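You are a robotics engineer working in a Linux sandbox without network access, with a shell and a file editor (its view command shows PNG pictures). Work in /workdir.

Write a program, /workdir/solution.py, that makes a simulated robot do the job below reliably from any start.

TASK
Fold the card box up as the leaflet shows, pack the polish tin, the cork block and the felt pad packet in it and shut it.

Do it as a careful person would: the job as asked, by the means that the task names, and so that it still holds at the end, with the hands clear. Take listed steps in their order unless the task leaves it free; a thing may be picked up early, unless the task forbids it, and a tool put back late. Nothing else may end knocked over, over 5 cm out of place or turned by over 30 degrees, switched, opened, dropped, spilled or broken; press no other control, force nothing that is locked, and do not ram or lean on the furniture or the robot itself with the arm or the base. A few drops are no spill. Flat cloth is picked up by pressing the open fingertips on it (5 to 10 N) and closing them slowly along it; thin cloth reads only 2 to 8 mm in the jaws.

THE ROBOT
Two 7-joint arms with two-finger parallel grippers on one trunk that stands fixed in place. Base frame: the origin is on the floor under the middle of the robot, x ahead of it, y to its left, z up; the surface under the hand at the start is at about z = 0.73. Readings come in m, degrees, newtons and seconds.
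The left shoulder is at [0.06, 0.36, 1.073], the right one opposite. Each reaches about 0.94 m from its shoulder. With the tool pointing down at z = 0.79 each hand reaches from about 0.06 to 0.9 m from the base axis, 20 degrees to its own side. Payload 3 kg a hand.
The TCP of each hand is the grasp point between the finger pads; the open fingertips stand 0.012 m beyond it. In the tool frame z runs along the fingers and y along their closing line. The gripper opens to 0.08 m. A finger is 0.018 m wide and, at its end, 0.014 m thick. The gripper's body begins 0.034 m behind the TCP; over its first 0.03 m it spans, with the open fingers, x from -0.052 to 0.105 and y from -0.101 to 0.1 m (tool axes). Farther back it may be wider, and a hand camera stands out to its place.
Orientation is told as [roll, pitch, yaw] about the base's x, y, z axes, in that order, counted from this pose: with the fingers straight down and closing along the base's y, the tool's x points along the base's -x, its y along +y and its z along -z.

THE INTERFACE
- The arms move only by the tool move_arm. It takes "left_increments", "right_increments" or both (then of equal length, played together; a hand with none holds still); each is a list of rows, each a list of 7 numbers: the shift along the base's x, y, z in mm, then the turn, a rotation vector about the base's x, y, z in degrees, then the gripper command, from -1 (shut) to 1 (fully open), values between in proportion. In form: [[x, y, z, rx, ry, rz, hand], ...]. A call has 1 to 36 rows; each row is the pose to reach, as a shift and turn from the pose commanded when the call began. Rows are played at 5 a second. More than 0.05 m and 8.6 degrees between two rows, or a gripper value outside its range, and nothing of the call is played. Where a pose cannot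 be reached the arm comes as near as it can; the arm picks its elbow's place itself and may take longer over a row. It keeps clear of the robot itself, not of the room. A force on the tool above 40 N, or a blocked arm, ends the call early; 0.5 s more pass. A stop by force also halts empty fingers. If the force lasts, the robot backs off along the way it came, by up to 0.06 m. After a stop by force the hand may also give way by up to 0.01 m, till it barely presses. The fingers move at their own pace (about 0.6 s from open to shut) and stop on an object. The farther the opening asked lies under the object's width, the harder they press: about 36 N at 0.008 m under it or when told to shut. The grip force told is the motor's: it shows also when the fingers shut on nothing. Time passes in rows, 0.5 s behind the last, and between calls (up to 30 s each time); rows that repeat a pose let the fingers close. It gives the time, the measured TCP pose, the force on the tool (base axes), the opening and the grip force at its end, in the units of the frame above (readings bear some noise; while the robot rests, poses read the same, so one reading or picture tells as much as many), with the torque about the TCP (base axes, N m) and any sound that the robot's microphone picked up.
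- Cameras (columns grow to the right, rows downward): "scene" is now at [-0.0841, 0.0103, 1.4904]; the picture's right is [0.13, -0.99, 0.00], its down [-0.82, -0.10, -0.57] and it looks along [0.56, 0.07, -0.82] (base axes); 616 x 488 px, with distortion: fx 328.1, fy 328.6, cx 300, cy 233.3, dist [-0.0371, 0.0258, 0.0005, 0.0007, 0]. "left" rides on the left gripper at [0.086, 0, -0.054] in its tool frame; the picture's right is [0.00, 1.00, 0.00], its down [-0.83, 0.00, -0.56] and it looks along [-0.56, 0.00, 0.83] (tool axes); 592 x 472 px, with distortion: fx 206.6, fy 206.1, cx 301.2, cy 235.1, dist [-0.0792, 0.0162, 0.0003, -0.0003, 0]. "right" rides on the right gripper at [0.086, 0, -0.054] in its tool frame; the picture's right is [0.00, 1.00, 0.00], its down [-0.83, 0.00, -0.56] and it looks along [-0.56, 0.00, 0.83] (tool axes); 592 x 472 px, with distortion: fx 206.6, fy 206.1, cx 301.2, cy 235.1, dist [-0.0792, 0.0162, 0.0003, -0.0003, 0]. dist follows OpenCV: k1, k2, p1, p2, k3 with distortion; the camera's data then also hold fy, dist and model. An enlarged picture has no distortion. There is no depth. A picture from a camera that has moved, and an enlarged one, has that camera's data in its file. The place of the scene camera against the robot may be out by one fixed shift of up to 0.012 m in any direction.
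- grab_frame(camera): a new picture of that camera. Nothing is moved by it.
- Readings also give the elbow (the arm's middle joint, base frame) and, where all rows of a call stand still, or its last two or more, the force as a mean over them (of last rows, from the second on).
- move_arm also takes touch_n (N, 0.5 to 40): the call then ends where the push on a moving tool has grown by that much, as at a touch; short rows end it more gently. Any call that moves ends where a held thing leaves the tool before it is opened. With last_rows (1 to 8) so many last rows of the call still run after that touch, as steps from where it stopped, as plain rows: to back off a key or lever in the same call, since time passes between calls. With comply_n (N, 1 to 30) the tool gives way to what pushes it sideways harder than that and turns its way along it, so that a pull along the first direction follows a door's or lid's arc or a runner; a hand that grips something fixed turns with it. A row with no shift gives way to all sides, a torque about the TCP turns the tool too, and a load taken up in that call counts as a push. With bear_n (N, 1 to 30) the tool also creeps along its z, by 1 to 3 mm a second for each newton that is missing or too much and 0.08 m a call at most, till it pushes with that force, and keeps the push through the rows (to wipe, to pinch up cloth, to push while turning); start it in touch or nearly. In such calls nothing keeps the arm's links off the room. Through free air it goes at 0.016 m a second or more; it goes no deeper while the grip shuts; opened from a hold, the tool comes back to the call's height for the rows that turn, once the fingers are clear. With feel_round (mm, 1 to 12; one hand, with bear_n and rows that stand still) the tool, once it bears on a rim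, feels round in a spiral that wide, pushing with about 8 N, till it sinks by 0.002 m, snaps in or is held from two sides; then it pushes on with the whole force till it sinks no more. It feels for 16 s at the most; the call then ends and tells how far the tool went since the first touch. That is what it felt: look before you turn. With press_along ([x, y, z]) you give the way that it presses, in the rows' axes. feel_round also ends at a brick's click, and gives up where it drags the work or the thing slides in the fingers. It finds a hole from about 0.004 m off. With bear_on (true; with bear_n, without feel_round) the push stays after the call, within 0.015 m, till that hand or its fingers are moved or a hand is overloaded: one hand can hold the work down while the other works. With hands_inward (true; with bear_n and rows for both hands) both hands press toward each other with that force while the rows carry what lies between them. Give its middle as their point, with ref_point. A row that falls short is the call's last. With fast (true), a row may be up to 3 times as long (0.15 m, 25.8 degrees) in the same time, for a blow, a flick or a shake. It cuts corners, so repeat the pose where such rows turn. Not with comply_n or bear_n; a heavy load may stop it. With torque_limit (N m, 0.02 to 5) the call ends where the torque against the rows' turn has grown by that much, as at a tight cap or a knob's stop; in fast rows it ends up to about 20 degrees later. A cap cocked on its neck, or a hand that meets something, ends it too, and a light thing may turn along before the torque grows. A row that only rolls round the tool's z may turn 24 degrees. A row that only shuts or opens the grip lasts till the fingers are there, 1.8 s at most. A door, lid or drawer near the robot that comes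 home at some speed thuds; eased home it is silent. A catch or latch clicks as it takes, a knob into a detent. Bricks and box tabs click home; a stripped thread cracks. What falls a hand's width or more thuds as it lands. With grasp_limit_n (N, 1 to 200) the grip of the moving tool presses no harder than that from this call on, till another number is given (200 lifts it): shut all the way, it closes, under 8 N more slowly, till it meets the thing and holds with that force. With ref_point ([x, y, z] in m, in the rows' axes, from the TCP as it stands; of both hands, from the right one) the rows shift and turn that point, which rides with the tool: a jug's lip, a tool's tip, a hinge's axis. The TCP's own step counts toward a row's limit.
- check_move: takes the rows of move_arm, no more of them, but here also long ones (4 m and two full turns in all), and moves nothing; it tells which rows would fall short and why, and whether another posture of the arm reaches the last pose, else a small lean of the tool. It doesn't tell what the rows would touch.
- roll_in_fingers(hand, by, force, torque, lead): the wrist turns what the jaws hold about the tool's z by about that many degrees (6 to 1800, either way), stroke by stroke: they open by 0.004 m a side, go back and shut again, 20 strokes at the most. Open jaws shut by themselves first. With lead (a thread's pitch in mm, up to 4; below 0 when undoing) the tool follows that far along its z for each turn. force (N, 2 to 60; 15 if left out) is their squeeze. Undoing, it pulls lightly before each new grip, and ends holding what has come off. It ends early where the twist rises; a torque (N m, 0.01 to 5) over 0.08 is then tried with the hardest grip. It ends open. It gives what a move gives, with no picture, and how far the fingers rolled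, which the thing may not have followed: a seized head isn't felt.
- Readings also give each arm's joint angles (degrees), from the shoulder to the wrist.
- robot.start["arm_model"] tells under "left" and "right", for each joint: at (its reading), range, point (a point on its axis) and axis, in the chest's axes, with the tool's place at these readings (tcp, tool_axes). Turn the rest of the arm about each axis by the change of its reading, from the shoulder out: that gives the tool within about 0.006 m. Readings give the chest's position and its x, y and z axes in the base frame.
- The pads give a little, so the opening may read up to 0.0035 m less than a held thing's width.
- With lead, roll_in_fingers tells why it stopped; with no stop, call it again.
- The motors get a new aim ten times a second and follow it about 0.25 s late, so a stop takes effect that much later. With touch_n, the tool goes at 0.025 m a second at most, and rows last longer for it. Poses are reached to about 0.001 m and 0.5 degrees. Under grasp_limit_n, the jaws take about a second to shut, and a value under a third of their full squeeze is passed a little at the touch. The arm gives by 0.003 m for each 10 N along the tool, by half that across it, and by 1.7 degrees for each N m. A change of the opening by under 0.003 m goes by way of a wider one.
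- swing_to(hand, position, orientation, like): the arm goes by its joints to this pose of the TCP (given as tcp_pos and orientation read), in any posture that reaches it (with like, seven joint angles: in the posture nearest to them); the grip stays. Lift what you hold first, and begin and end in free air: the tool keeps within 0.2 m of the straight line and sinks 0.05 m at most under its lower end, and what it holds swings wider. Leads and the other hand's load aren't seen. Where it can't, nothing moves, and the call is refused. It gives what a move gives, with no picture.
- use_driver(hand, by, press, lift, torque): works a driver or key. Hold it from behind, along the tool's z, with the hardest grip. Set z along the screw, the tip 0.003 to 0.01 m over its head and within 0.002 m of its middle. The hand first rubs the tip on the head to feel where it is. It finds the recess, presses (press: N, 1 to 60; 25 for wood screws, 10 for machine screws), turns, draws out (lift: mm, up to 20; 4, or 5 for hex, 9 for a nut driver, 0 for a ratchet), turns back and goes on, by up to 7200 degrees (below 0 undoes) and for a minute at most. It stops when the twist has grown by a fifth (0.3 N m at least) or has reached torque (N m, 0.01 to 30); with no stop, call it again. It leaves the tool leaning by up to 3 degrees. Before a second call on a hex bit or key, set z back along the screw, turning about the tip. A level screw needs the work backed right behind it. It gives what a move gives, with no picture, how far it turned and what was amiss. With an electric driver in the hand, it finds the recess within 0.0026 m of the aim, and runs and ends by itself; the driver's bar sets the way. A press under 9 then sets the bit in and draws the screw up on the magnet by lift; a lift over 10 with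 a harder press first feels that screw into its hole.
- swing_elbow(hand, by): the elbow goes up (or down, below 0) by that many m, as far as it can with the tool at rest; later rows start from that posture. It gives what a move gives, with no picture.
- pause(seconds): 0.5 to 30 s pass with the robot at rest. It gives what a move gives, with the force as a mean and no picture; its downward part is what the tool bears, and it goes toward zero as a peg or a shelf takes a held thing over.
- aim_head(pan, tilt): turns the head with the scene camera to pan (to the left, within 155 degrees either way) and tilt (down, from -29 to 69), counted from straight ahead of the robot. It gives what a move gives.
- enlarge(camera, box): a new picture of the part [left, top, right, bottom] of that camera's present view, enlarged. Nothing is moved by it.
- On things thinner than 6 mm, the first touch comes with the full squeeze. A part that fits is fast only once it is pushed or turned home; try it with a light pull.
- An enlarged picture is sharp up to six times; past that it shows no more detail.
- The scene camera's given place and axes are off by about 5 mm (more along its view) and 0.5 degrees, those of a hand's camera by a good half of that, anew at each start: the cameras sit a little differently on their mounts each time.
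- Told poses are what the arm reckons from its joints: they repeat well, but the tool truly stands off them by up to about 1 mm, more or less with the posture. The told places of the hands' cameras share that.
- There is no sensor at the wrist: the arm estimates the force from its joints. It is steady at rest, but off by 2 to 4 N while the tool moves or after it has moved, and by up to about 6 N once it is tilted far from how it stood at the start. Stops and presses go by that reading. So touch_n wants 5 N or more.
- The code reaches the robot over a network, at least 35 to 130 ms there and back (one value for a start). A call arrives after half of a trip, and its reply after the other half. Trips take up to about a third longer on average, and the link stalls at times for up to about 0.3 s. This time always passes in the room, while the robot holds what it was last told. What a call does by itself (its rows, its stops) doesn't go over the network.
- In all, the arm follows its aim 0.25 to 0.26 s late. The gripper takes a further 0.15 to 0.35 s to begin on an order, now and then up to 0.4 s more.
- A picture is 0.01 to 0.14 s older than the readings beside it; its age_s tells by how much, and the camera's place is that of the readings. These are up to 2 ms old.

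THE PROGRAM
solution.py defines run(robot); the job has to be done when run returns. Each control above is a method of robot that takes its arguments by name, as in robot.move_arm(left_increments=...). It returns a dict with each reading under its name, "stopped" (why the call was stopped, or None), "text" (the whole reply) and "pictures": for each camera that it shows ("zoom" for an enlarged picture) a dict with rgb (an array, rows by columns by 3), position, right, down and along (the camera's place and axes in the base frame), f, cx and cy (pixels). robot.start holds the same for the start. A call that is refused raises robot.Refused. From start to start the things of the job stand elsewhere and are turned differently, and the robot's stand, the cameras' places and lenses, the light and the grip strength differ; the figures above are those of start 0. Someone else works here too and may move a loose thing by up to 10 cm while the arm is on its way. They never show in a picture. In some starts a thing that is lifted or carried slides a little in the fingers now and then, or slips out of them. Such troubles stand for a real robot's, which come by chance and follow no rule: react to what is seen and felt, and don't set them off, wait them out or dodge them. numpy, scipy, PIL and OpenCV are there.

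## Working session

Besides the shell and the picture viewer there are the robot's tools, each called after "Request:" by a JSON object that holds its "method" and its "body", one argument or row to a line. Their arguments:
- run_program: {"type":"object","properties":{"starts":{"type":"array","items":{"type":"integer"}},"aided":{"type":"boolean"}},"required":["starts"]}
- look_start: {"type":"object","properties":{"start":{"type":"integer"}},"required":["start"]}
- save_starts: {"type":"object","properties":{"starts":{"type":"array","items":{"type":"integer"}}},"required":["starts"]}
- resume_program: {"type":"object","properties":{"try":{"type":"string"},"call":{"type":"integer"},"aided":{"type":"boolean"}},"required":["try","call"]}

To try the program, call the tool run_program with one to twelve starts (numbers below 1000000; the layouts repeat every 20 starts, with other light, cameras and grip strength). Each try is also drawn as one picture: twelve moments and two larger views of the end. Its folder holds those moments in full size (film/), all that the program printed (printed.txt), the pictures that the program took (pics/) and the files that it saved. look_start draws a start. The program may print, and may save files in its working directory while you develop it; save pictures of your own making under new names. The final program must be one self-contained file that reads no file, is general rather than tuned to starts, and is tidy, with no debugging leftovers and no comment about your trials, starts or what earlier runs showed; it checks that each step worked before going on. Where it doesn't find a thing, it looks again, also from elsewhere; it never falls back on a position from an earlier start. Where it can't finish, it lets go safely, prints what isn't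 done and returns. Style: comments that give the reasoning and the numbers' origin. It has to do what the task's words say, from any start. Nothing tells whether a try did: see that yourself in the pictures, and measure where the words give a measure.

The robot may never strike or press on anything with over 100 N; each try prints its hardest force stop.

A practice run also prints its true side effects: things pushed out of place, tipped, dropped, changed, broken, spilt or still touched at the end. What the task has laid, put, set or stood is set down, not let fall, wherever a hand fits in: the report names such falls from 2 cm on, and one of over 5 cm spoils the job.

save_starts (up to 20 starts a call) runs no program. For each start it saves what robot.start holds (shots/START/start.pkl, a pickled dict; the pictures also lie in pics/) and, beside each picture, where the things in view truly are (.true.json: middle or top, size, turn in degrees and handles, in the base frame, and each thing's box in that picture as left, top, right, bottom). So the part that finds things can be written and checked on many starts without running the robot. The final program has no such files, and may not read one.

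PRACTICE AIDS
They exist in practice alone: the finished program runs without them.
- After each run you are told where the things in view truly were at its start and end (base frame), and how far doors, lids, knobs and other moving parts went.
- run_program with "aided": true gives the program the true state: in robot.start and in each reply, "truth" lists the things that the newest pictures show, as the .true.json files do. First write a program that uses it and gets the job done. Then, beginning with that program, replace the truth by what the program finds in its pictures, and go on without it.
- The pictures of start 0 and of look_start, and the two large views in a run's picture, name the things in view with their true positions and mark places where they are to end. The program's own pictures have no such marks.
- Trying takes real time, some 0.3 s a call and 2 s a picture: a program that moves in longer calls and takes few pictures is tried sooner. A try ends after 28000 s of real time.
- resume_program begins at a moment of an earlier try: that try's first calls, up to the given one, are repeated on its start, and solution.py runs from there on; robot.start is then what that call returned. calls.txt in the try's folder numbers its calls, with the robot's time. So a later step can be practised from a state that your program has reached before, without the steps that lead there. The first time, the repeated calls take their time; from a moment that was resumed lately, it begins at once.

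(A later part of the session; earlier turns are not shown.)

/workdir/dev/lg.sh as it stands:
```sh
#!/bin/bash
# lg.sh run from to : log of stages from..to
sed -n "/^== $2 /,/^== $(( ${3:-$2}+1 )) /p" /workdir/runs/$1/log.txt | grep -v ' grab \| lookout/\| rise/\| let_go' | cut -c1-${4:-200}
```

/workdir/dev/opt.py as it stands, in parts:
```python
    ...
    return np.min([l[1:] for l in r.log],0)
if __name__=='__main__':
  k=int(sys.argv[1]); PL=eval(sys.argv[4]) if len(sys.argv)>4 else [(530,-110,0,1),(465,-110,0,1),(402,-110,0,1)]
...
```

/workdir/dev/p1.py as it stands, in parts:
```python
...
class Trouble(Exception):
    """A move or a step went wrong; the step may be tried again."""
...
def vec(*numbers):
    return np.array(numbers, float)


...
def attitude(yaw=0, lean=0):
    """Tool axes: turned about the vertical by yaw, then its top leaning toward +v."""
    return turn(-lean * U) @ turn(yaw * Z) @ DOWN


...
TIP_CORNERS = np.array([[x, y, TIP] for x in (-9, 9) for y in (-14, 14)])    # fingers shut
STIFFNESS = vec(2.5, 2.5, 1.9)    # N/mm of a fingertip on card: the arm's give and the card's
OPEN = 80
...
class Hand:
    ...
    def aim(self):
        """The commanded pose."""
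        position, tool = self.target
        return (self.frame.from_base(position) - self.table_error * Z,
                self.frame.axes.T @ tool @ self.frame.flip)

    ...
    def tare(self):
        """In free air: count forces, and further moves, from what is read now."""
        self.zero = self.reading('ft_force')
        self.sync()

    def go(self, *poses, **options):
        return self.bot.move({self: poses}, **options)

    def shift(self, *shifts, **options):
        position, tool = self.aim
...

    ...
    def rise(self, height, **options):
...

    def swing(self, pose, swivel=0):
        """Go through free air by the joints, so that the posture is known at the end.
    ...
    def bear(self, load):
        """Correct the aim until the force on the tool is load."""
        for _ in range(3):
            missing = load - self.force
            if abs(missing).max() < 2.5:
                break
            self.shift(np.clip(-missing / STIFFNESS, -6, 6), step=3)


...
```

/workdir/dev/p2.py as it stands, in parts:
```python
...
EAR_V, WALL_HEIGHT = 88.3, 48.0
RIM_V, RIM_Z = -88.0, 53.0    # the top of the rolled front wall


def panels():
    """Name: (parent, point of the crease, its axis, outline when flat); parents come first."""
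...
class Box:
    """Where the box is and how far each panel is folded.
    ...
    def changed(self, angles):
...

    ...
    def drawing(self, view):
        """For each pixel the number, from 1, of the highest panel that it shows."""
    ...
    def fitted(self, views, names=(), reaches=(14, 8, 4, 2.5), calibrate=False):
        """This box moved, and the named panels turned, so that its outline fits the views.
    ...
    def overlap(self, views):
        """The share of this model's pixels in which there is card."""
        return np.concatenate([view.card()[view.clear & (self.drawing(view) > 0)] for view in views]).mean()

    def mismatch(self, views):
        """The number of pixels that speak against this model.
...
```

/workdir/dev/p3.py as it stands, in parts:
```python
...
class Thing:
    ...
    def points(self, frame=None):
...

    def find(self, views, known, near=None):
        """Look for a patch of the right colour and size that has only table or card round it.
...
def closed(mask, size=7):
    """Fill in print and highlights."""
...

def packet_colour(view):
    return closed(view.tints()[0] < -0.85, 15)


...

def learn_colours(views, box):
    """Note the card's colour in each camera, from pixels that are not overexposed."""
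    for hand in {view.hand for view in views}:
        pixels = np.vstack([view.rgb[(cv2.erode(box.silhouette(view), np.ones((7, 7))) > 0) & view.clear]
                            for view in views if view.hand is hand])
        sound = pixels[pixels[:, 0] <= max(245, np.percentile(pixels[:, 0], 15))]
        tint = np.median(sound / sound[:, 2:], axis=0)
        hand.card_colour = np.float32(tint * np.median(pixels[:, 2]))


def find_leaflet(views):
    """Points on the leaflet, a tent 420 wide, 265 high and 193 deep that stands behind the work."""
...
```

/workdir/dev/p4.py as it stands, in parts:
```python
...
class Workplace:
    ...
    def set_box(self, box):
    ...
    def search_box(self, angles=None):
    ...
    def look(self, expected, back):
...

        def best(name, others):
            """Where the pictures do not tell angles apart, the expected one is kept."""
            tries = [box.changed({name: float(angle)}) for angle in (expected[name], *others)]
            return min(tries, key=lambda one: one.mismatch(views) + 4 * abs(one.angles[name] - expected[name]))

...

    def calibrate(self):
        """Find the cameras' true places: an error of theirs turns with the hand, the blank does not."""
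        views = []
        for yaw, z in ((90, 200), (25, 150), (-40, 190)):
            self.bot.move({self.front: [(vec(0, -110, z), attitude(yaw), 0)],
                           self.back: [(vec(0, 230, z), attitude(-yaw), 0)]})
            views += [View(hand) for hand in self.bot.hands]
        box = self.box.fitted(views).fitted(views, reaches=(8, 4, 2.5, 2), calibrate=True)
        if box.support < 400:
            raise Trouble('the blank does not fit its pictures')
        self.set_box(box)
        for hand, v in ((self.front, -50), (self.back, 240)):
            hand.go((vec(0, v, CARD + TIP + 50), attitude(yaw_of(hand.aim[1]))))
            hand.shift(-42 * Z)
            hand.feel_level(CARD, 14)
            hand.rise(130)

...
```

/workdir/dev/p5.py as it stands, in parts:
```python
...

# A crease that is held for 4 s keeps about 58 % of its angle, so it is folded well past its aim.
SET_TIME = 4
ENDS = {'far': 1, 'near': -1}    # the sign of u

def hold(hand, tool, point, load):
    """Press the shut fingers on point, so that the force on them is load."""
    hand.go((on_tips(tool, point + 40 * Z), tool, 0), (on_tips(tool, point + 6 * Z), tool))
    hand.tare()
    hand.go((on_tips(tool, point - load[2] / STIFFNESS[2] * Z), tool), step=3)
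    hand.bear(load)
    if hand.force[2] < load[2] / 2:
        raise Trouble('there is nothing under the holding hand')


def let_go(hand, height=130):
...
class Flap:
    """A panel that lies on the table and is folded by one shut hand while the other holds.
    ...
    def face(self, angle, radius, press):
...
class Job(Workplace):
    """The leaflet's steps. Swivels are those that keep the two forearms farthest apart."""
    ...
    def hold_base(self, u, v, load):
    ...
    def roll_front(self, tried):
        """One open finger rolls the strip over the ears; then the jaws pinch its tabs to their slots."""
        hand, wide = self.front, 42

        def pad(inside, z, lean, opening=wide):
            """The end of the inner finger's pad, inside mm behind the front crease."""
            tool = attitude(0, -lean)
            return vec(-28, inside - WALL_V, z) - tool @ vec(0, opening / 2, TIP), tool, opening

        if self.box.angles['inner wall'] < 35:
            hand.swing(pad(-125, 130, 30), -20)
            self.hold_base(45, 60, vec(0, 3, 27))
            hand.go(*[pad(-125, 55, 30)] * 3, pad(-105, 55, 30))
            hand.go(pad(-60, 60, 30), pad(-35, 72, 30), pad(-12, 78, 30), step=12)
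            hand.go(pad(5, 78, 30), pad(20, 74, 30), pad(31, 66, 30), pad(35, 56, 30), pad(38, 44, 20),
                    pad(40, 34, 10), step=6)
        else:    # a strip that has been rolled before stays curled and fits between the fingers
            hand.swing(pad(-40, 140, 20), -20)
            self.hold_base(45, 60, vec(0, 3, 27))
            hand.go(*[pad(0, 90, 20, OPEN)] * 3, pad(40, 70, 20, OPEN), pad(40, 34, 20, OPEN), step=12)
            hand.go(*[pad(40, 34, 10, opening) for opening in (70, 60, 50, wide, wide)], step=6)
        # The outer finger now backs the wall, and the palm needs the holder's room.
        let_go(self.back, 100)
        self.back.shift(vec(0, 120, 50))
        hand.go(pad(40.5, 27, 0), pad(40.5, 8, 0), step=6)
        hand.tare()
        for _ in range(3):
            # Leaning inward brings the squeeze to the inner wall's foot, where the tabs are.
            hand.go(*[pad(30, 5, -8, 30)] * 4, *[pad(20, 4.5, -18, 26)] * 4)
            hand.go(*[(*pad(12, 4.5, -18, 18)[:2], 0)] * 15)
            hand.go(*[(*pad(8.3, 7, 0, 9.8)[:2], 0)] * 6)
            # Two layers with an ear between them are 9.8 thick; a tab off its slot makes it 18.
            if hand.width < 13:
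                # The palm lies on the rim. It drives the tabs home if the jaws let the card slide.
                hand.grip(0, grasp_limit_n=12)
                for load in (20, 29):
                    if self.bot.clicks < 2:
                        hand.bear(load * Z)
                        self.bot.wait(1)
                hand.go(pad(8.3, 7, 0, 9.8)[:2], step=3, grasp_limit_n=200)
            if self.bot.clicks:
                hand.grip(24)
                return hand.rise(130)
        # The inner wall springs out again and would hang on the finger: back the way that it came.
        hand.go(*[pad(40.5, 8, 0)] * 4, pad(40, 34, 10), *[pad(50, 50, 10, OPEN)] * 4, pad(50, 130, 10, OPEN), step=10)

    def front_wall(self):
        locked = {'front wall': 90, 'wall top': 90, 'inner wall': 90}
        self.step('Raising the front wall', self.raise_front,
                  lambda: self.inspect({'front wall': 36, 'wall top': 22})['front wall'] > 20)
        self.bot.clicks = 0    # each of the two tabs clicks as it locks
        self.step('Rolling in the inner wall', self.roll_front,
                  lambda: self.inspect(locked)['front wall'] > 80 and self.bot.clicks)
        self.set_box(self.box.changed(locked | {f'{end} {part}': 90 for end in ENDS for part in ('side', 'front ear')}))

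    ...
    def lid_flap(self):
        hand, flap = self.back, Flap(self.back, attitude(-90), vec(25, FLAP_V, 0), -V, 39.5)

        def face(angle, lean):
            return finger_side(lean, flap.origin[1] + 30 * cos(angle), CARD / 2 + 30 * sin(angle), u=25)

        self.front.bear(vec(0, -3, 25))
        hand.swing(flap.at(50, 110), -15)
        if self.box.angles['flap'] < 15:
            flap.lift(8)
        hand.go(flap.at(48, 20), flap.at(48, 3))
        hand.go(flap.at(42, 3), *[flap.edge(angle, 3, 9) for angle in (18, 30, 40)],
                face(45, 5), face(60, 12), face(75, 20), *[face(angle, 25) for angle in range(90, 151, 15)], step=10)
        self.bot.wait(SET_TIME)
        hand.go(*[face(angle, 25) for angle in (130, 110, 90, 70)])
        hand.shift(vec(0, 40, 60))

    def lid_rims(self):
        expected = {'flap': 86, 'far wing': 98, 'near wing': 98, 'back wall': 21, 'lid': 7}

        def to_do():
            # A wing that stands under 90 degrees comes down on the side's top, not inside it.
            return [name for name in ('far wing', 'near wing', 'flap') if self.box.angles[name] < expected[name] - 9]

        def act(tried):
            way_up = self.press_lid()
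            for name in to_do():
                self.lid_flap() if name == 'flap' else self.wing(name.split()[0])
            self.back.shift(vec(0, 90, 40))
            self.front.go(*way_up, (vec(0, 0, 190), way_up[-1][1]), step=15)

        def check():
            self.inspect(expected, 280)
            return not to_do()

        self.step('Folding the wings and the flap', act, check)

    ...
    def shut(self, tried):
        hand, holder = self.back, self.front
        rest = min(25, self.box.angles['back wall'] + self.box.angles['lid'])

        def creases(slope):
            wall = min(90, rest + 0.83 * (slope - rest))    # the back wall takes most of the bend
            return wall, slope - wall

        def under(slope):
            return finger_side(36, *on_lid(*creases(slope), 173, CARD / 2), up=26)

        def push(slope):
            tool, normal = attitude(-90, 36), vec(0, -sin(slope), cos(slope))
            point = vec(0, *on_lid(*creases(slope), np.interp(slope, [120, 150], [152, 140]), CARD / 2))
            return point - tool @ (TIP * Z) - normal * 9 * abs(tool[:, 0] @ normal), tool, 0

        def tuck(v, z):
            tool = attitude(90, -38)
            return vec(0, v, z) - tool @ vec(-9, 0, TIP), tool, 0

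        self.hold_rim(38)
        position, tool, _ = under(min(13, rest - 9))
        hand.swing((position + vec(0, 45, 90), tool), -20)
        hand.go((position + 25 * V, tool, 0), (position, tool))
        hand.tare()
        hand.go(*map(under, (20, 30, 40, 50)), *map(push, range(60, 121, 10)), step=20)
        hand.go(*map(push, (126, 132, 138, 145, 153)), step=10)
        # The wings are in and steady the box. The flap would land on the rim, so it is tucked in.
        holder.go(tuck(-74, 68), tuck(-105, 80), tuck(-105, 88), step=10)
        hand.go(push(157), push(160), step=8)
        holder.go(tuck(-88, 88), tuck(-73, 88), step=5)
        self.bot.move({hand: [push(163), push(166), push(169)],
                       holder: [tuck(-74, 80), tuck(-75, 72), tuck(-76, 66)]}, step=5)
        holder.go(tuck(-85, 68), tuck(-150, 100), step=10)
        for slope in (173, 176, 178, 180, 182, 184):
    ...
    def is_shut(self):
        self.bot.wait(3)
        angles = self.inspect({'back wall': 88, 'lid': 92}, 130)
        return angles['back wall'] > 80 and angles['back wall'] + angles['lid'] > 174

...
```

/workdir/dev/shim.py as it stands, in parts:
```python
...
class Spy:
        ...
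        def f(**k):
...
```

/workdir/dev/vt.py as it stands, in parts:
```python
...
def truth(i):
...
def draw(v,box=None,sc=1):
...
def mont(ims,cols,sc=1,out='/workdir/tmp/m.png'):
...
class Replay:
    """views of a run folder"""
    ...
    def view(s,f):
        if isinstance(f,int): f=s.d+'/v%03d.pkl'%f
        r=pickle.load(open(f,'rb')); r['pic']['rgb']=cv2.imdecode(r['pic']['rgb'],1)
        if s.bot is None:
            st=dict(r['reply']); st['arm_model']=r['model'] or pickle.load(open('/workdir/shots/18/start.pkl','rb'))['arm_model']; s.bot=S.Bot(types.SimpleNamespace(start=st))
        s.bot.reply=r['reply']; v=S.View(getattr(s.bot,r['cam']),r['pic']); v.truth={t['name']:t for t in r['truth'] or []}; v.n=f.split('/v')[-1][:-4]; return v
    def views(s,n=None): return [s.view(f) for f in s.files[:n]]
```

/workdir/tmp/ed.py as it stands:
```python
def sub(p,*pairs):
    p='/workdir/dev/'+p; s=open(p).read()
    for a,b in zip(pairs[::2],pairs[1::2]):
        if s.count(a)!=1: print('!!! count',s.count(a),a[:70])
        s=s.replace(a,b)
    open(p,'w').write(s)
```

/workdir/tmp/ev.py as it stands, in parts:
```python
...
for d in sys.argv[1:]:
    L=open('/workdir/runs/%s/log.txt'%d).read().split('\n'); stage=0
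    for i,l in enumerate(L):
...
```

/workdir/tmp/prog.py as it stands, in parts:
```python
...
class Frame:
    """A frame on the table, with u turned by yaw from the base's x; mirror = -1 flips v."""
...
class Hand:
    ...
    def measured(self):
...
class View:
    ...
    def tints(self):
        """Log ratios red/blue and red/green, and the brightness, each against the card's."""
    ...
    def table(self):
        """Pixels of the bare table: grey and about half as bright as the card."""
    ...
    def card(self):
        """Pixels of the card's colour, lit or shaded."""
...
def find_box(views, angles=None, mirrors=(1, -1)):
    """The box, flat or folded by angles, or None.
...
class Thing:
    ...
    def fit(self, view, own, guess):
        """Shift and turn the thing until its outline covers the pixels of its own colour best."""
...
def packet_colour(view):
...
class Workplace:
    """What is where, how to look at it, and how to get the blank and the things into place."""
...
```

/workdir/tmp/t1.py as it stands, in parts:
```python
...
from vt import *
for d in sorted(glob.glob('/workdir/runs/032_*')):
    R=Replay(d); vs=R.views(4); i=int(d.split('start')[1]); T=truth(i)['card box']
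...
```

```bash
cd /workdir; dev/lg.sh 035_start14 13 13 190 | grep -v 'overviews\|rest/' | head -50; cat > tmp/t2.py <<'E'
import sys; sys.path.insert(0,'/workdir/dev')
from vt import *
ims=[]
for d,n,s in (('035_start1',348,10),('035_start0',322,10)):
    R=Replay(d); v=R.view(n); st=pickle.load(open(R.d+'/state%d.pkl'%s,'rb'))
    for h,x in zip(R.bot.hands,st['hands']): h.table_error,h.mount,h.card_colour,_=x
    ims.append(draw(v)); m=draw(v); m[S.packet_colour(v)]=(0,0,255); m[~(v.table()|v.card()|S.packet_colour(v))&v.clear]=(0,255,255); ims.append(m)
mont(ims,2,0.9)
E
python3 tmp/t2.py
```

```text
== 13 shutting the lid t=700 
423 swin hold_rim/shut R(525,-216,155.4) F 0,-2,0|-3,2,-3  
424  hold/hold_rim R(525,-192,73.9) F 0,0,0|-3,2,-2  
425  hold/hold_rim R(525,-193,65.8) F -1,0,0|-8,2,22  
426  bear/hold R(525,-193,65.9) F -2,0,0|-2,3,15  
427  bear/hold R(525,-193,65.8) F -2,0,-1|-4,2,21  
428 swin shut L(524,247,124.6) F 1,0,-1|-4,1,21  
429  shut L(525,202,35.4) F 1,1,-1|-3,2,21  fw=90 fl=92
430  shut L(524,-78,193.7) F -1,2,-2|-1,0,22  poli=562,-99,744,y42,t0 cork=492,-131,743,y-180,t0 felt=494,-65,744,y0,t0 fl=91 lid=29 bw=90
431  shut L(524,-129,124.9) F 1,0,0|-1,2,20  poli=562,-99,743,y42,t0 felt=494,-65,743,y0,t0 fw=89 lid=63
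432  shut R(526,-224,92.6) F 1,0,0|-4,1,-2  cork=492,-132,742,y180,t0
433  shut L(524,-136,109.9) F -1,1,1|-2,1,-1  lid=70
434  shut R(525,-193,92.6) F 0,2,1|-2,-1,-1  cork=492,-132,742,y-180,t0 fl=107
435  shut L(525,-142,91.0) R(525,-195,70.8) F 0,1,0|-2,1,-1  box=525,-102,y0,t0 poli=563,-98,743,y43,t0 cork=492,-130,742,y-180,t0 felt=494,-63,743,y0,t0 fl=105 lid=80
436  shut R(526,-270,104.8) F 0,1,0|-3,3,-2  fl=95
437  shut L(524,-144,81.5) F -1,1,0|-2,2,-2  fl=94 lid=83
438  shut L(524,-145,74.7) F 0,0,0|-2,2,-3  poli=563,-97,743,y43,t0 fl=93 lid=86
439  shut L(525,-146,70.8) F -1,0,0|-2,2,-3  box=526,-102,y0,t0 fl=92 lid=88
440  shut L(525,-146,66.6) F 1,1,2|-2,3,-2  box=525,-102,y0,t0 fl=91 lid=90
441  shut L(525,-146,63.7) F -1,0,6|-3,3,-3  lid=92
442  shut L(525,-146,61.5) F 1,-2,12|-3,4,-2  
443 paus shut L(525,-146,61.2) R(525,-269,104.8) F 0,-1,11|-3,2,-2  
444  shut L(524,-146,76.5) F 0,1,-2|-2,2,-2  lid=88 bw=87
445  shut L(524,-46,175.4) F -1,1,-1|-2,3,-1  box=525,-101,y0,t0 felt=494,-62,743,y0,t0 lid=59 bw=62 Lbe=88 Rbe=88
446 paus is_shut L(524,-47,175.8) R(525,-269,104.7) F -1,1,0|-3,1,0  
   LOOK 525.2,-100.7,y0.3 n205 o0.83 back wall 11, lid 103
   LOOK 525.2,-100.8,y0.3 n205 o0.87 back wall 16, lid 99
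466 swin hold_rim/shut R(526,-211,155.5) F -1,1,-1|-3,1,-3  
467  hold/hold_rim R(526,-189,73.4) F 1,1,0|-4,2,1  
468  hold/hold_rim R(525,-189,65.9) F 1,0,-1|-6,3,20  
469 swin shut L(523,251,125.0) F -2,0,0|-5,3,19  
470  shut L(524,205,34.5) F 0,2,-1|-6,4,21  box=526,-101,y0,t0 felt=495,-62,743,y0,t0
471  shut L(525,-72,198.1) F -2,6,7|-5,2,19  box=526,-101,y0,t1 poli=563,-97,744,y43,t1 cork=493,-130,743,y-180,t1 felt=495,-62,745,y0,t1 fw=90 lid=63 Lw=99 Ls=90 Rs=90 Lbe=97
472  shut L(529,-85,198.6) F 1,3,4|-4,2,3  STOP row 4 (left hand): F passed its limit at 51 N (the readings are from after the stop) box=524,-106,y0,t0 poli=562,-100,743,y43,t0 cork=492,-134
479 paus is_shut L(380,330,319.3) R(380,-330,320.0) F 0,0,-1|-1,3,2  
   LOOK 528.7,-106.3,y-1.0 n163 o0.85 back wall 16, lid 98
484 swin hold_rim/shut R(527,-217,155.1) F 0,-1,0|-2,2,-2  
485  hold/hold_rim R(527,-194,74.5) F 0,0,0|-2,1,-1  
486  hold/hold_rim R(527,-194,65.6) F 0,-1,0|-5,3,23  Lw=98
487  bear/hold R(527,-194,65.7) F 0,0,1|-1,3,17  
488 swin shut L(534,244,124.9) F 1,0,-1|-4,2,17  fw=90
489  shut L(535,200,34.7) F 1,0,-2|-4,1,18  
490  shut L(529,-78,199.0) F -6,9,10|-5,0,17  box=530,-107,y-1,t2 poli=568,-103,746,y42,t2 cork=497,-135,744,y179,t2 felt=499,-67,747,y-1,t2 lid=64 Lw=99 bw=59
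491  shut L(532,-87,200.6) F 2,3,3|-4,-2,2  STOP row 4 (left hand): F passed its limit at 51 N (the readings are from after the stop) box=532,-111,y-2,t0 poli=571,-107,743,y41,t0 cork=499,-1
498 paus is_shut L(380,330,319.9) R(380,-330,319.8) F -1,0,-1|-1,3,1  
   LOOK 531.6,-110.8,y-1.7 n190 o0.84 back wall 3, lid 110
   LOOK 531.5,-110.6,y-1.6 n158 o0.84 back wall 16, lid 99
```

View /workdir/tmp/m.png

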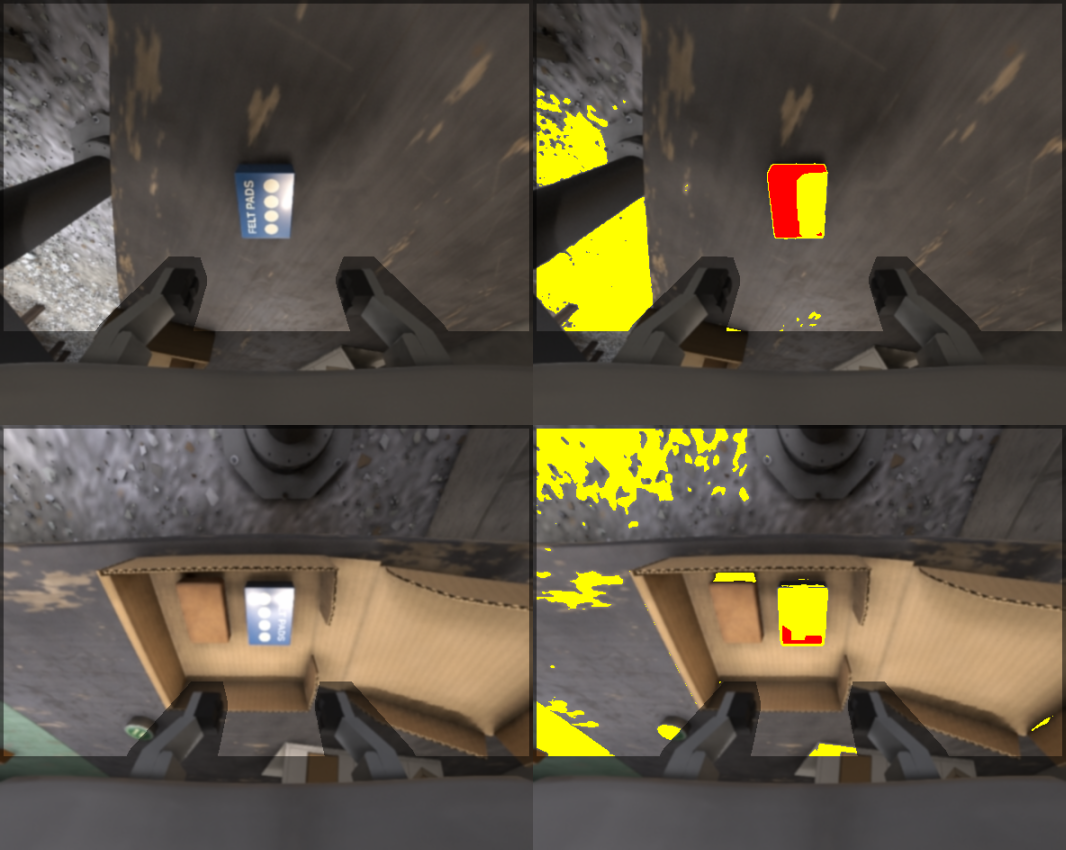

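```bash
cd /workdir; ls runs/031*; cat runs/031*/printed.txt | cut -c1-230 | tail -32; cat dev/e7.py | tail -40
```

```text
c180.pkl
c180.png
calls.txt
cend.pkl
cend.png
film
film.png
pics
printed.txt
solution.py
#1 off L-1,0,2 R2,2,2 box 523,1,731 y2 t0 Rs=90 Ls=90 Rbe=90 Lbe=90 fw=89 wt=92 iw=87 bw=90 lid=62 Rw=99 Lw=98 fl=86 
#2 160 L-1,1,2 R1,1,2 524,0,731 lid=69 
#3 tuck L-1,2,2 R2,-2,3 fl=112 
#4 169 L0,1,2 R1,1,6 523,3,731 lid=79 fl=111 
#5 free L0,1,1 R2,2,2 524,2,731 fl=95 
#6 173 L-1,1,1 R2,2,2 523,2,731 lid=83 
#7 176 L-1,1,2 R1,2,2 524,1,731 lid=86 fl=94 
#8 178 L-1,1,1 R2,2,3 lid=88 fl=92 
#9 180 L0,0,3 R2,1,3 lid=91 fl=89 
#10 182 L0,0,8 R2,1,3 lid=93 fl=88 
#11 184 L-2,1,14 R2,1,3 
ight_grasp_force: 27.7
right_joint angles: [2.4, 20.6, 14.0, 134.3, 65.8, 35.4, -135.3]
right_elbow: [0.245, -0.3319, 1.3411]
left joints allow a turn about the tool's z of: [190.0, -240.0]
chest position: [-0.0002, -0.0, 1.0731]
chest axes: [[1.0, 0.0, 0.0002], [0.0, 1.0, 0.0], [-0.0002, 0.0, 1.0]]
#14 held L-1,0,13 R2,1,3 524,2,731 bw=89 
#15 up L-1,0,0 R2,1,4 Rbe=89 Lbe=89 bw=87 lid=92 
#18 end L0,0,3 R1,0,2 Lfe=90 
def run(robot):
    b=Bot(robot); b.g={'left':-1,'right':-1}; f=Frame((523,2),2); h='left'
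    def t(th,r=140,lam=36):
        R=lean(f,-90,0,lam); n=f.R@rv([th,0,0])@[0,0,1]; return (f.p(0,*chain(90,th-90,0,48+r))-R@[0,0,12.3]-n*9*abs(R[:,0]@n),R,0)
    R=lean(f,90,0,-38)
    def c(v,z): return (f.p(0,v,z)-R@[-9,0,12.3],R,0)
    G(b,'right',[c(-74,68),c(-105,80),c(-105,88)],step=10); b.st('off')
    G(b,h,[t(157),t(160)],step=8); b.st(160)
    G(b,'right',[c(-88,88),c(-73,88)],step=5); b.st('tuck')
    b.go(left=[t(163),t(166),t(169)],right=[c(-74,80),c(-75,72),c(-76,66)],step=5); b.st(169)
    G(b,'right',[c(-85,68),c(-150,100)],step=10); b.st('free')
    for th in (173,176,178,180,182,184):
        G(b,h,[t(th)],step=5); b.st(th)
        if b.F(h)[2]>15: break
    b.zoom('c180',f.p(0,0,50),150); print(b.last['text'][-300:])
    wait(b,5); b.st('held'); p,R=b.cmd[h]; G(b,h,[(p+[0,0,20],R,0)],step=3); b.st('up'); G(b,h,[(p+f.R@[0,100,150],R,0)]); wait(b,3); b.zoom('cend',f.p(0,0,50),150); b.last['truth']=b.truth; b.st('end')
```

```bash
cd /workdir; ls runs/035_start14/film; python3 - <<'E'
import cv2,glob,numpy as np
a=[cv2.imread(f) for f in (glob.glob('runs/031*/cend.png')[0],'start0/pics/000_left.png')]
import pickle
print([x.shape for x in a])
ims=[cv2.resize(a[0],(592,472))]
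import sys; sys.path.insert(0,'dev')
from vt import *
R=Replay('035_start14'); ims+=[draw(R.view(f)) for f in R.files if int(f.split('/v')[-1][:-4]) in (421,422,449,450)][:3]
mont(ims,2,0.9)
E
cat runs/029*/printed.txt | cut -c1-200 | tail -5; cat runs/030*/printed.txt | cut -c1-200 | tail -32
```

```text
00_0s.png
01_37s.png
02_71s.png
03_105s.png
04_148s.png
05_209s.png
06_267s.png
07_377s.png
08_517s.png
09_641s.png
10_755s.png
11_871s.png
[(488, 616, 3), (472, 592, 3)]
#73 120 L-1,1,4 R0,0,18 bw=90 lid=22 Rw=82 Lw=83 fl=-102 
#74 135 L-1,2,3 R0,0,18 522,5,732 lid=40 fl=-52 
#75 145 L-3,25,28 R2,-9,16 527,-1,731 y0 Lfe=91 fw=91 bw=91 lid=42 Rw=81 Lw=80 
#76 STOP stopped in row 2 (left hand): the force on the tool passed its limit at 42 N (the readings are from after the stop); the commanded L1,2,4 R2,-2,3 527,-8,731 y-2 Lfe=90 fw=89 lid=41 Rw=80 
stop
#13 lift L9,3,0 R-6,-2,25 524,12,768 Rw=32 
#15 rel L-1,1,3 R-6,-4,26 Rw=12 
#16 top L4,0,-2 R-6,-3,26 Rw=51 
#18 peak L-1,-1,8 R-5,-2,25 Rw=169 
#19 held L0,-1,7 R-5,-3,25 Rw=170 
#20 rel L0,1,1 R-4,-2,24 Rw=99 
#23 hold L0,1,2 R2,1,25 
#27 edge -1.2 F 10.3 pen 3.8 z -0.3 L-10,1,3 R3,1,25 
#28 lift L-10,4,0 R4,0,25 523,12,768 Lw=28 
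#30 rel L-1,0,2 R4,0,25 Lw=10 
#31 top L-3,1,-2 R4,0,25 Lw=47 
#33 peak L3,-1,8 R4,0,25 Lw=169 
#34 held L2,-1,7 R4,0,25 Lw=170 
#35 rel L0,1,2 R4,0,25 Lw=98 
#41 edge 0.3 F 14.9 pen 5.3 z 1.2 L-1,15,2 R-1,-2,27 fl=1 
#42 lift L-2,16,5 R-1,-5,27 523,11,768 fl=32 
#44 rel L0,1,2 R-1,-5,28 fl=12 
#45 top L0,4,-1 R-1,-4,27 fl=51 
#47 flap L1,2,4 R-1,-4,27 fl=150 
#49 rel L0,1,2 R0,-5,27 fl=86 
#51 done L0,0,1 R0,0,2 522,2,731 t0 Lfe=90 fw=89 
[-0.8, 4.3, -4.5, 146.5, 0.5, 29.1, -94.2] [-2.0, 9.5, 23.9, 137.7, 29.9, 30.3, -96.1]
#55 holdfront L0,0,0 R-1,0,20 Lbe=86 bw=23 
#58 120 L-1,2,2 R1,0,18 523,2,734 t2 fw=90 bw=90 lid=28 Rw=99 Lw=98 fl=87 
#59 130 L0,1,3 R1,0,18 523,2,732 t0 fw=89 lid=39 
#62 136 L0,1,3 R1,0,18 lid=45 
#63 145 L0,1,3 R1,0,18 lid=54 
#64 153 L-1,1,2 R1,0,18 lid=62 fl=86 
#65 158 L0,1,3 R2,1,18 lid=67 
#66 162 L-8,10,20 R3,0,16 523,2,731 
#68 STOP stopped in row 2 (left hand): the force on the tool passed its limit at 43 N (the readings are from after the stop); the commanded L-1,2,5 R2,-4,5 524,0,731 fw=90 wt=94 iw=86 fl=85 
stop
```

View /workdir/tmp/m.png

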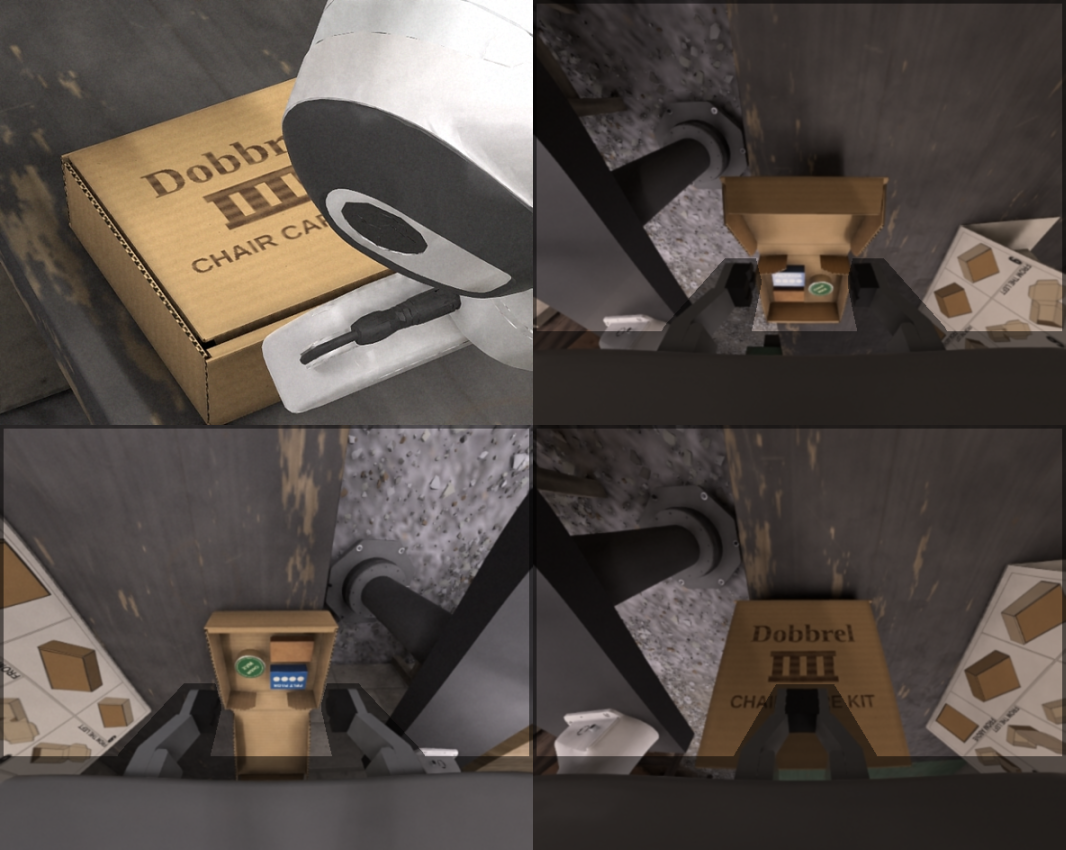

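```bash
cd /workdir; cat > tmp/e5.py <<'E'
import sys; sys.path.insert(0,'/workdir/tmp')
from ed import sub
s=open('/workdir/dev/p3.py').read()
i=s.index('def packet_colour(view):'); j=s.index('def learn_colours')
s=s[:i]+'''def glossy_colours(view):
    """The pixels of the blue packet and of the green tin. White print and glare go with the nearer."""
    red_blue, red_green, brightness = view.tints()
    green_blue, lit = red_blue - red_green, view.clear & (brightness > 0.15)
    seeds = [cv2.morphologyEx(np.uint8(seed & lit), cv2.MORPH_OPEN, np.ones((2, 2), np.uint8)) for seed in
             ((red_blue < -0.7) & (green_blue < -0.42), (red_green < -0.3) & (green_blue > -0.3))]
    blue, green = [cv2.distanceTransform(1 - seed, cv2.DIST_L2, 3) for seed in seeds]
    white = (red_blue < -0.25) & (brightness > 0.6) & (np.minimum(blue, green) < 45)
    return closed((blue == 0) | white & (blue < green)), closed((green == 0) | white & (green < blue))


def packet_colour(view):
    return glossy_colours(view)[0]


def tin_colour(view):
    return glossy_colours(view)[1]


'''+s[j:]
open('/workdir/dev/p3.py','w').write(s)
E
cat > tmp/evt.py <<'E'
# thing detection on stored views
import sys,re; sys.path.insert(0,'/workdir/dev')
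from vt import *
from multiprocessing import Pool
cv2.setNumThreads(1)
def things(): return S.Workplace(types.SimpleNamespace(start=pickle.load(open('/workdir/shots/18/start.pkl','rb')))).things
def err(t,T):
    c=T[t.name]; e=[t.frame.x-1000*c['centre'][0],t.frame.y-1000*c['centre'][1],0 if t.round else (t.frame.yaw-c['yaw']+90)%180-90]; return '%s %.0f,%.0f,%.0f'%(t.name[:4],*e)
def survey(d):
    R=Replay(d); vs=R.views(4); T=truth(int(d.split('start')[1])); b=S.find_box(vs); S.learn_colours(vs,b); lf=S.find_leaflet(vs); T2={}
    for v in vs: T2|=v.truth
    return d.split('/')[-1]+' '+' | '.join(err(t,T|T2) if t.find(vs,[lf]) else t.name+' MISSING' for t in things())
def near(a):
    d,n,stage,who=a; R=Replay(d); v=R.view(n); st=pickle.load(open(R.d+'/state%d.pkl'%stage,'rb'))
    for h,x in zip(R.bot.hands,st['hands']): h.table_error,h.mount,h.card_colour,_=x
    T=v.truth; p=v.hand.measured()[0]; ts=[t for t in things() if t.name in T]
    for t in ts: t.frame=S.Frame(*np.array(T[t.name]['centre'][:2])*1000,T[t.name]['yaw'])
    t=min(ts,key=lambda t:np.linalg.norm(t.frame.origin-p))
    ok=t.find([v],[st['leaflet']]+[o.points() for o in ts if o is not t],p)
    return '%s:%d%s %s'%(d[2:3]+d[9:],n,who[0],err(t,T) if ok else t.name[:4]+' MISSING')
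if __name__=='__main__':
  J=[]
  for d in sorted(glob.glob('/workdir/runs/03[3-9]_*')+glob.glob('/workdir/runs/04*')):
    d=d.split('/')[-1]; k=0
    for l in open('/workdir/runs/%s/log.txt'%d):
        if l.startswith('=='): stage=int(l.split()[1])
        m=re.match(r'(\d+) grab (take|put)',l)
        if m and k<9: J.append((d,int(m[1]),stage,m[2])); k+=1
  with Pool(4) as p:
    if 's' in sys.argv[1]: print(*p.map(survey,sorted(glob.glob('/workdir/runs/032_*')+glob.glob('/workdir/runs/035_*'))),sep='\n')
    if 'n' in sys.argv[1]: print(' | '.join(p.map(near,J)))
E
python3 tmp/e5.py; python3 tmp/evt.py sn
```

```text
032_start0 cork -7,-3,-1 | felt 6,-0,1 | poli 0,-5,0
032_start1 cork 2,-6,6 | felt 6,4,0 | poli -1,-7,0
032_start10 cork -3,-0,1 | felt 2,4,-0 | poli -2,-2,0
032_start13 cork 3,-2,0 | felt 0,3,1 | poli 1,-3,0
032_start14 cork 4,0,-8 | felt 3,-2,-1 | poli 2,-1,0
032_start15 cork 3,-0,2 | felt 6,5,0 | poli 3,-3,0
032_start16 cork -0,-5,-1 | felt 0,4,0 | poli -2,-4,0
032_start2 cork 1,1,8 | felt 1,8,0 | poli -2,-1,0
032_start3 cork 6,-2,14 | felt 6,7,-1 | poli 7,-6,0
032_start5 cork 1,-4,-1 | felt -4,3,-0 | poli -2,-5,0
032_start6 cork 2,-1,1 | felt -2,1,0 | poli 0,-1,0
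032_start8 cork 2,-2,0 | felt 10,0,0 | poli 1,-2,0
035_start0 cork -7,-3,-1 | felt 6,-0,-1 | poli -0,-5,0
035_start1 cork 3,-3,-1 | felt 6,5,-1 | poli 0,-6,0
035_start14 cork 4,-1,-4 | felt 2,-2,0 | poli 3,-1,0
035_start2 cork 1,1,9 | felt 1,8,0 | poli -3,-1,0
40:12t cork 4,-2,1 | 40:21p cork 2,-4,-2 | 41:12t cork 4,-3,-2 | 41:21p cork 2,-3,-1 | 414:12t felt 1,-1,-1 | 414:21p felt 1,0,2 | 414:26t poli 2,0,0 | 414:35p poli 2,-1,0 | 42:12t cork 1,0,-2 | 42:21t cork 2,2,-0 | 42:25t cork 3,1,-2 | 42:47t cork 2,2,2 | 42:56p cork 1,2,1 | 50:12t cork 4,-2,0 | 50:21p cork 2,-2,0 | 50:298t cork 3,2,-1 | 50:307p cork 2,0,0 | 50:312t felt 0,1,-0 | 50:322p felt 9,-1,0 | 50:338t poli 3,0,0 | 50:347p poli 4,0,0 | 51:12t cork 3,-3,0 | 51:21p cork 4,-4,-1 | 51:334t cork -0,4,2 | 51:343p cork 2,1,0 | 51:348t felt 1,-1,2 | 51:361t felt 1,-2,1 | 51:374t felt 1,-2,0 | 51:387t felt 1,-1,1 | 51:410t felt 1,-2,0 | 514:12t felt -0,-1,-1 | 514:21p felt 0,0,0 | 514:26t poli 2,0,0 | 514:35p poli 2,0,0 | 514:370t cork 2,0,-2 | 514:379p cork 2,1,1 | 514:384t felt 2,0,0 | 514:393p felt 7,0,-1 | 514:409t poli 2,1,0 | 52:12t cork 2,2,-0 | 52:21p cork 2,1,0
```

```bash
cd /workdir; cat > tmp/e6.py <<'E'
import sys; sys.path.insert(0,'/workdir/tmp')
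from ed import sub
def cut(p,a,b,new):
    p='/workdir/dev/'+p; s=open(p).read(); i=s.index(a); j=s.index(b,i); open(p,'w').write(s[:i]+new+s[j:])
sub('p1.py','STIFFNESS = vec(2.5, 2.5, 1.9)    # N/mm of a fingertip on card: the arm\'s give and the card\'s','STIFFNESS = 3.3    # N/mm: the arm gives 3 mm to 10 N',
'if abs(missing).max() < 2.5:','if abs(missing).max() < 3.5:','import cv2\n','import itertools\n\nimport cv2\n')
sub('p5.py','point - load[2] / STIFFNESS[2] * Z','point - (2 + load[2] / STIFFNESS) * Z')
cut('p5.py',"        if self.box.angles['inner wall'] < 35:","            # Two layers",'''        hand.swing(pad(-125, 130, 30), -20)
        self.hold_base(45, 60, vec(0, 3, 27))
        hand.go(*[pad(-125, 55, 30)] * 3, pad(-105, 55, 30))
        hand.go(pad(-60, 60, 30), pad(-35, 72, 30), pad(-12, 78, 30), step=12)
        hand.go(pad(5, 78, 30), pad(20, 74, 30), pad(31, 66, 30), pad(35, 56, 30), pad(38, 44, 20),
                pad(40, 34, 10), step=6)
        # The outer finger now backs the wall, and the palm needs the holder's room.
        let_go(self.back, 100)
        self.back.shift(vec(0, 120, 50))
        hand.tare()
        for _ in range(2):
            # The fingertip follows the inner wall's face down; on its edge it would wedge.
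            hand.go(*[pad(inside, z, 0, inside + 1.5) for inside, z in
                      ((40.5, 30), (37, 25), (33, 19), (29, 14), (25, 10)) for _ in range(4)])
            # Leaning inward brings the squeeze to the inner wall's foot, where the tabs are.
            hand.go(*[pad(23, 6, -8, 26.5)] * 2, *[pad(20, 4.5, -18, 26.5)] * 4)
            hand.go(*[(*pad(12, 4.5, -18, 18)[:2], 0)] * 15)
            hand.go(*[(*pad(8.3, 7, 0, 9.8)[:2], 0)] * 6)
''')
cut('p5.py',"        # The inner wall springs out again","    def front_wall",'''            # The inner wall springs out and would hang on the finger, unless that gives it room.
            hand.go(*[pad(40.5, 8, 0)] * 5, *[pad(58, 8, 0, 60)] * 4, pad(58, 50, 0, 60), step=10)
            hand.go(*[pad(40.5, 50, 0)] * 4)
        hand.rise(130)

''')
sub('p5.py',"*[face(angle, 25) for angle in range(90, 151, 15)], step=10)","*[face(angle, 25) for angle in range(90, 136, 15)], step=10)",
"for angle in (130, 110, 90, 70)])","for angle in (115, 95, 75, 60)])","expected = {'flap': 86,","expected = {'flap': 77,",
"        hand, flap = self.back, Flap(self.back, attitude(-90), vec(25","        \"\"\"The flap is left short of square: its spring against the inner wall keeps the lid shut.\"\"\"\n        hand, flap = self.back, Flap(self.back, attitude(-90), vec(25",
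"self.inspect({'back wall': 88, 'lid': 92}, 130)","self.inspect({'back wall': 88, 'lid': 92})")
cut('p5.py',"        rest = min(25, self.box","        def under(","""        rest = self.box.angles['back wall'] + self.box.angles['lid']
        lying = rest < 60    # else it was shut before and has sprung up halfway

        def creases(slope):
            # The back wall takes most of the bend.
            wall = min(90, self.box.angles['back wall'] + 0.83 * (slope - rest))
            return wall, slope - wall

""")
sub('p5.py',"np.interp(slope, [120, 150], [152, 140])","np.interp(slope, [120, 150], [152 if lying else 125, 140])")
cut('p5.py',"        position, tool, _ = under(min(13","        hand.go(*map(push, (126","""        if lying:
            position, tool, _ = under(min(13, rest - 9))
            hand.swing((position + vec(0, 45, 90), tool), -20)
            hand.go((position + 25 * V, tool, 0), (position, tool))
            hand.tare()
            hand.go(*map(under, (20, 30, 40, 50)), *map(push, range(60, 121, 10)), step=20)
        else:
            hand.swing(push(min(rest, 120) - 25), -20)
            hand.tare()
            hand.go(*map(push, range(int(min(rest, 120)) - 15, 121, 10)), step=20)
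""")
cut('p4.py',"        def best(name, others):","    def calibrate",'''        def best(choices):
            """Where the pictures do not tell angles apart, the expected ones are kept."""
            tries = [box.changed(dict(zip(choices, angles))) for angles in itertools.product(*choices.values())]
            return min(tries, key=lambda one: one.mismatch(views)
                       + 4 * sum(abs(one.angles[name] - expected[name]) for name in choices))

        # A fold that did not take, or has sprung back, would mislead the fit.
        box = best({name: {angle, self.box.angles[name], KEPT * angle if angle > 80 else angle}
                    for name, angle in expected.items()}).fitted(views, reaches=(20, 10))
        for name in [*expected] * 2:    # one panel may hide or carry another
            box = best({name: [expected[name], *range(-48 if 'ear' in name else 0, 103, 6)]})
        return box.fitted(views, list(expected), reaches=(10, 5, 2.5)), views

    def inspect(self, expected, back=240):
        """The panels' angles now. If the box is not where it was, it is sought from high up."""
        known = self.box
        for angles in (None, known.angles | expected, known.angles):
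            if angles:
                self.search_box(angles)
                self.set_box(Box(self.box.frame, known.angles))
            box, views = self.look(expected, back)
            if box.support >= 80 and box.overlap(views) > 0.86:
                self.set_box(box)
                return box.angles
        self.set_box(known)
        raise Trouble('the box is not as expected in the pictures')

''')
sub('p5.py',"# A crease that is held for 4 s keeps about 58 % of its angle, so it is folded well past its aim.\nSET_TIME = 4\n","")
sub('p2.py',"RIM_V, RIM_Z = -88.0, 53.0    # the top of the rolled front wall\n","RIM_V, RIM_Z = -88.0, 53.0    # the top of the rolled front wall\n# A crease that is held for 4 s keeps about 58 % of its angle, so it is folded well past its aim.\nSET_TIME, KEPT = 4, 0.58\n",
'''        """The share of this model's pixels in which there is card."""
        return np.concatenate([view.card()[view.clear & (self.drawing(view) > 0)] for view in views]).mean()''',
'''        """The share of this model's pixels that show card, or something in the box."""
        return np.concatenate([(view.card() | packet_colour(view) | tin_colour(view))
                               [view.clear & (self.drawing(view) > 0)] for view in views]).mean()''')
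E
python3 tmp/e6.py; python3 tmp/ev.py 034_start2 034_start1 | cut -c1-100 | tail -11; cat > tmp/t3.py <<'E'
import sys; sys.path.insert(0,'/workdir/dev')
from vt import *
def look(d,ns,state,exp,**ang):
    R=Replay(d); vs=[R.view(n) for n in ns]; st=pickle.load(open(R.d+'/state%d.pkl'%state,'rb'))
    for h,x in zip(R.bot.hands,st['hands']): h.table_error,h.mount,h.card_colour,_=x
    job=S.Job.__new__(S.Job); job.bot=R.bot; job.lookout=lambda *a:0; job.set_box(S.Box(S.Frame(*st['box'][0]),st['box'][1]))
    V=S.View; q=list(vs); S.View=lambda h:q.pop(0); t=time.time()
    try: b,_=job.look(exp,0)
    finally: S.View=V
    print(d,ns,[round(b.angles[k]) for k in exp],b.frame.origin,round(b.frame.yaw,1),b.support,round(b.overlap(vs),2),'%.1fs'%(time.time()-t)); return b,vs
if __name__=='__main__':
  E={'back wall':88,'lid':92}
  look('035_start14',(449,450),13,E); look('035_start14',(482,483),13,E); look('035_start0',(367,368),13,E); look('035_start14',(421,422),12,{})
E
python3 tmp/t3.py; dev/lg.sh 035_start14 8 8 | grep LOOK;  dev/lg.sh 035_start0 8 8 | grep LOOK; dev/lg.sh 035_start1 8 8 | grep LOOK
```

```text
start1 5 212 d=[-1.5 -0.7 -0. ] n214 o0.98 91/90 84/70 90/108
start2 6 260 d=[-0.4  0.8  0.5] n286 o0.99 84/999 85/999
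start1 6 231 d=[-0.6 -0.2  0.3] n251 o0.98 84/91 84/999
start2 7 278 d=[-0.5  0.6  0.2] n278 o0.97 25/999 13/12
start1 7 248 d=[0.1 0.9 0.4] n216 o0.95 28/999 11/10
start2 8 328 d=[-0.9  0.8  0.2] n269 o0.98 2/1 98/98 99/99 19/999 9/8
start2 8 357 d=[-0.9  0.3 -0.4] n268 o0.98 2/1 98/98 99/99 19/999 9/8
start2 8 387 d=[-0.4  0.1  0.2] n264 o0.98 2/1 98/98 100/99 19/999 9/8
start1 8 290 d=[-0.1 -0.2  0.3] n180 o1.00 3/1 99/98 0/0 22/999 7/6
start1 8 309 d=[ 0.6  0.2 -0.1] n164 o1.00 1/1 99/98 2/0 20/999 8/6
start1 8 353 d=[ 1.1 -0.4 -0.3] n196 o1.00 82/85 100/98 99/99 21/999 6/6
   LOOK 524.6,-106.7,y0.3 n316 o1.00 flap 69, far wing 98, near wing 99, back wall 19, lid 7
   LOOK 524.3,-104.0,y0.0 n310 o1.00 flap 94, far wing 98, near wing 98, back wall 18, lid 7
   LOOK 397.8,-99.8,y-0.6 n310 o0.99 flap 70, far wing 100, near wing 100, back wall 18, lid 8
   LOOK 398.2,-97.8,y-0.4 n304 o0.99 flap 99, far wing 100, near wing 99, back wall 17, lid 8
   LOOK 525.2,104.5,y-1.0 n261 o0.98 flap 80, far wing 0, near wing -1, back wall 20, lid 4
   LOOK 525.7,102.2,y-1.0 n240 o0.98 flap 100, far wing 100, near wing 99, back wall 20, lid 3Traceback (most recent call last):
  File "/workdir/tmp/t3.py", line 13, in <module>
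    look('035_start14',(449,450),13,E); look('035_start14',(482,483),13,E); look('035_start0',(367,368),13,E); look('035_start14',(421,422),12,{})
    ~~~~^^^^^^^^^^^^^^^^^^^^^^^^^^^^^^
  File "/workdir/tmp/t3.py", line 4, in look
    R=Replay(d); vs=[R.view(n) for n in ns]; st=pickle.load(open(R.d+'/state%d.pkl'%state,'rb'))
                     ~~~~~~^^^
  File "/workdir/dev/vt.py", line 34, in view
    r=pickle.load(open(f,'rb')); r['pic']['rgb']=cv2.imdecode(r['pic']['rgb'],1)
                  ~~~~^^^^^^^^
FileNotFoundError: [Errno 2] No such file or directory: '/workdir/runs/035_start14/v449.pkl'
```

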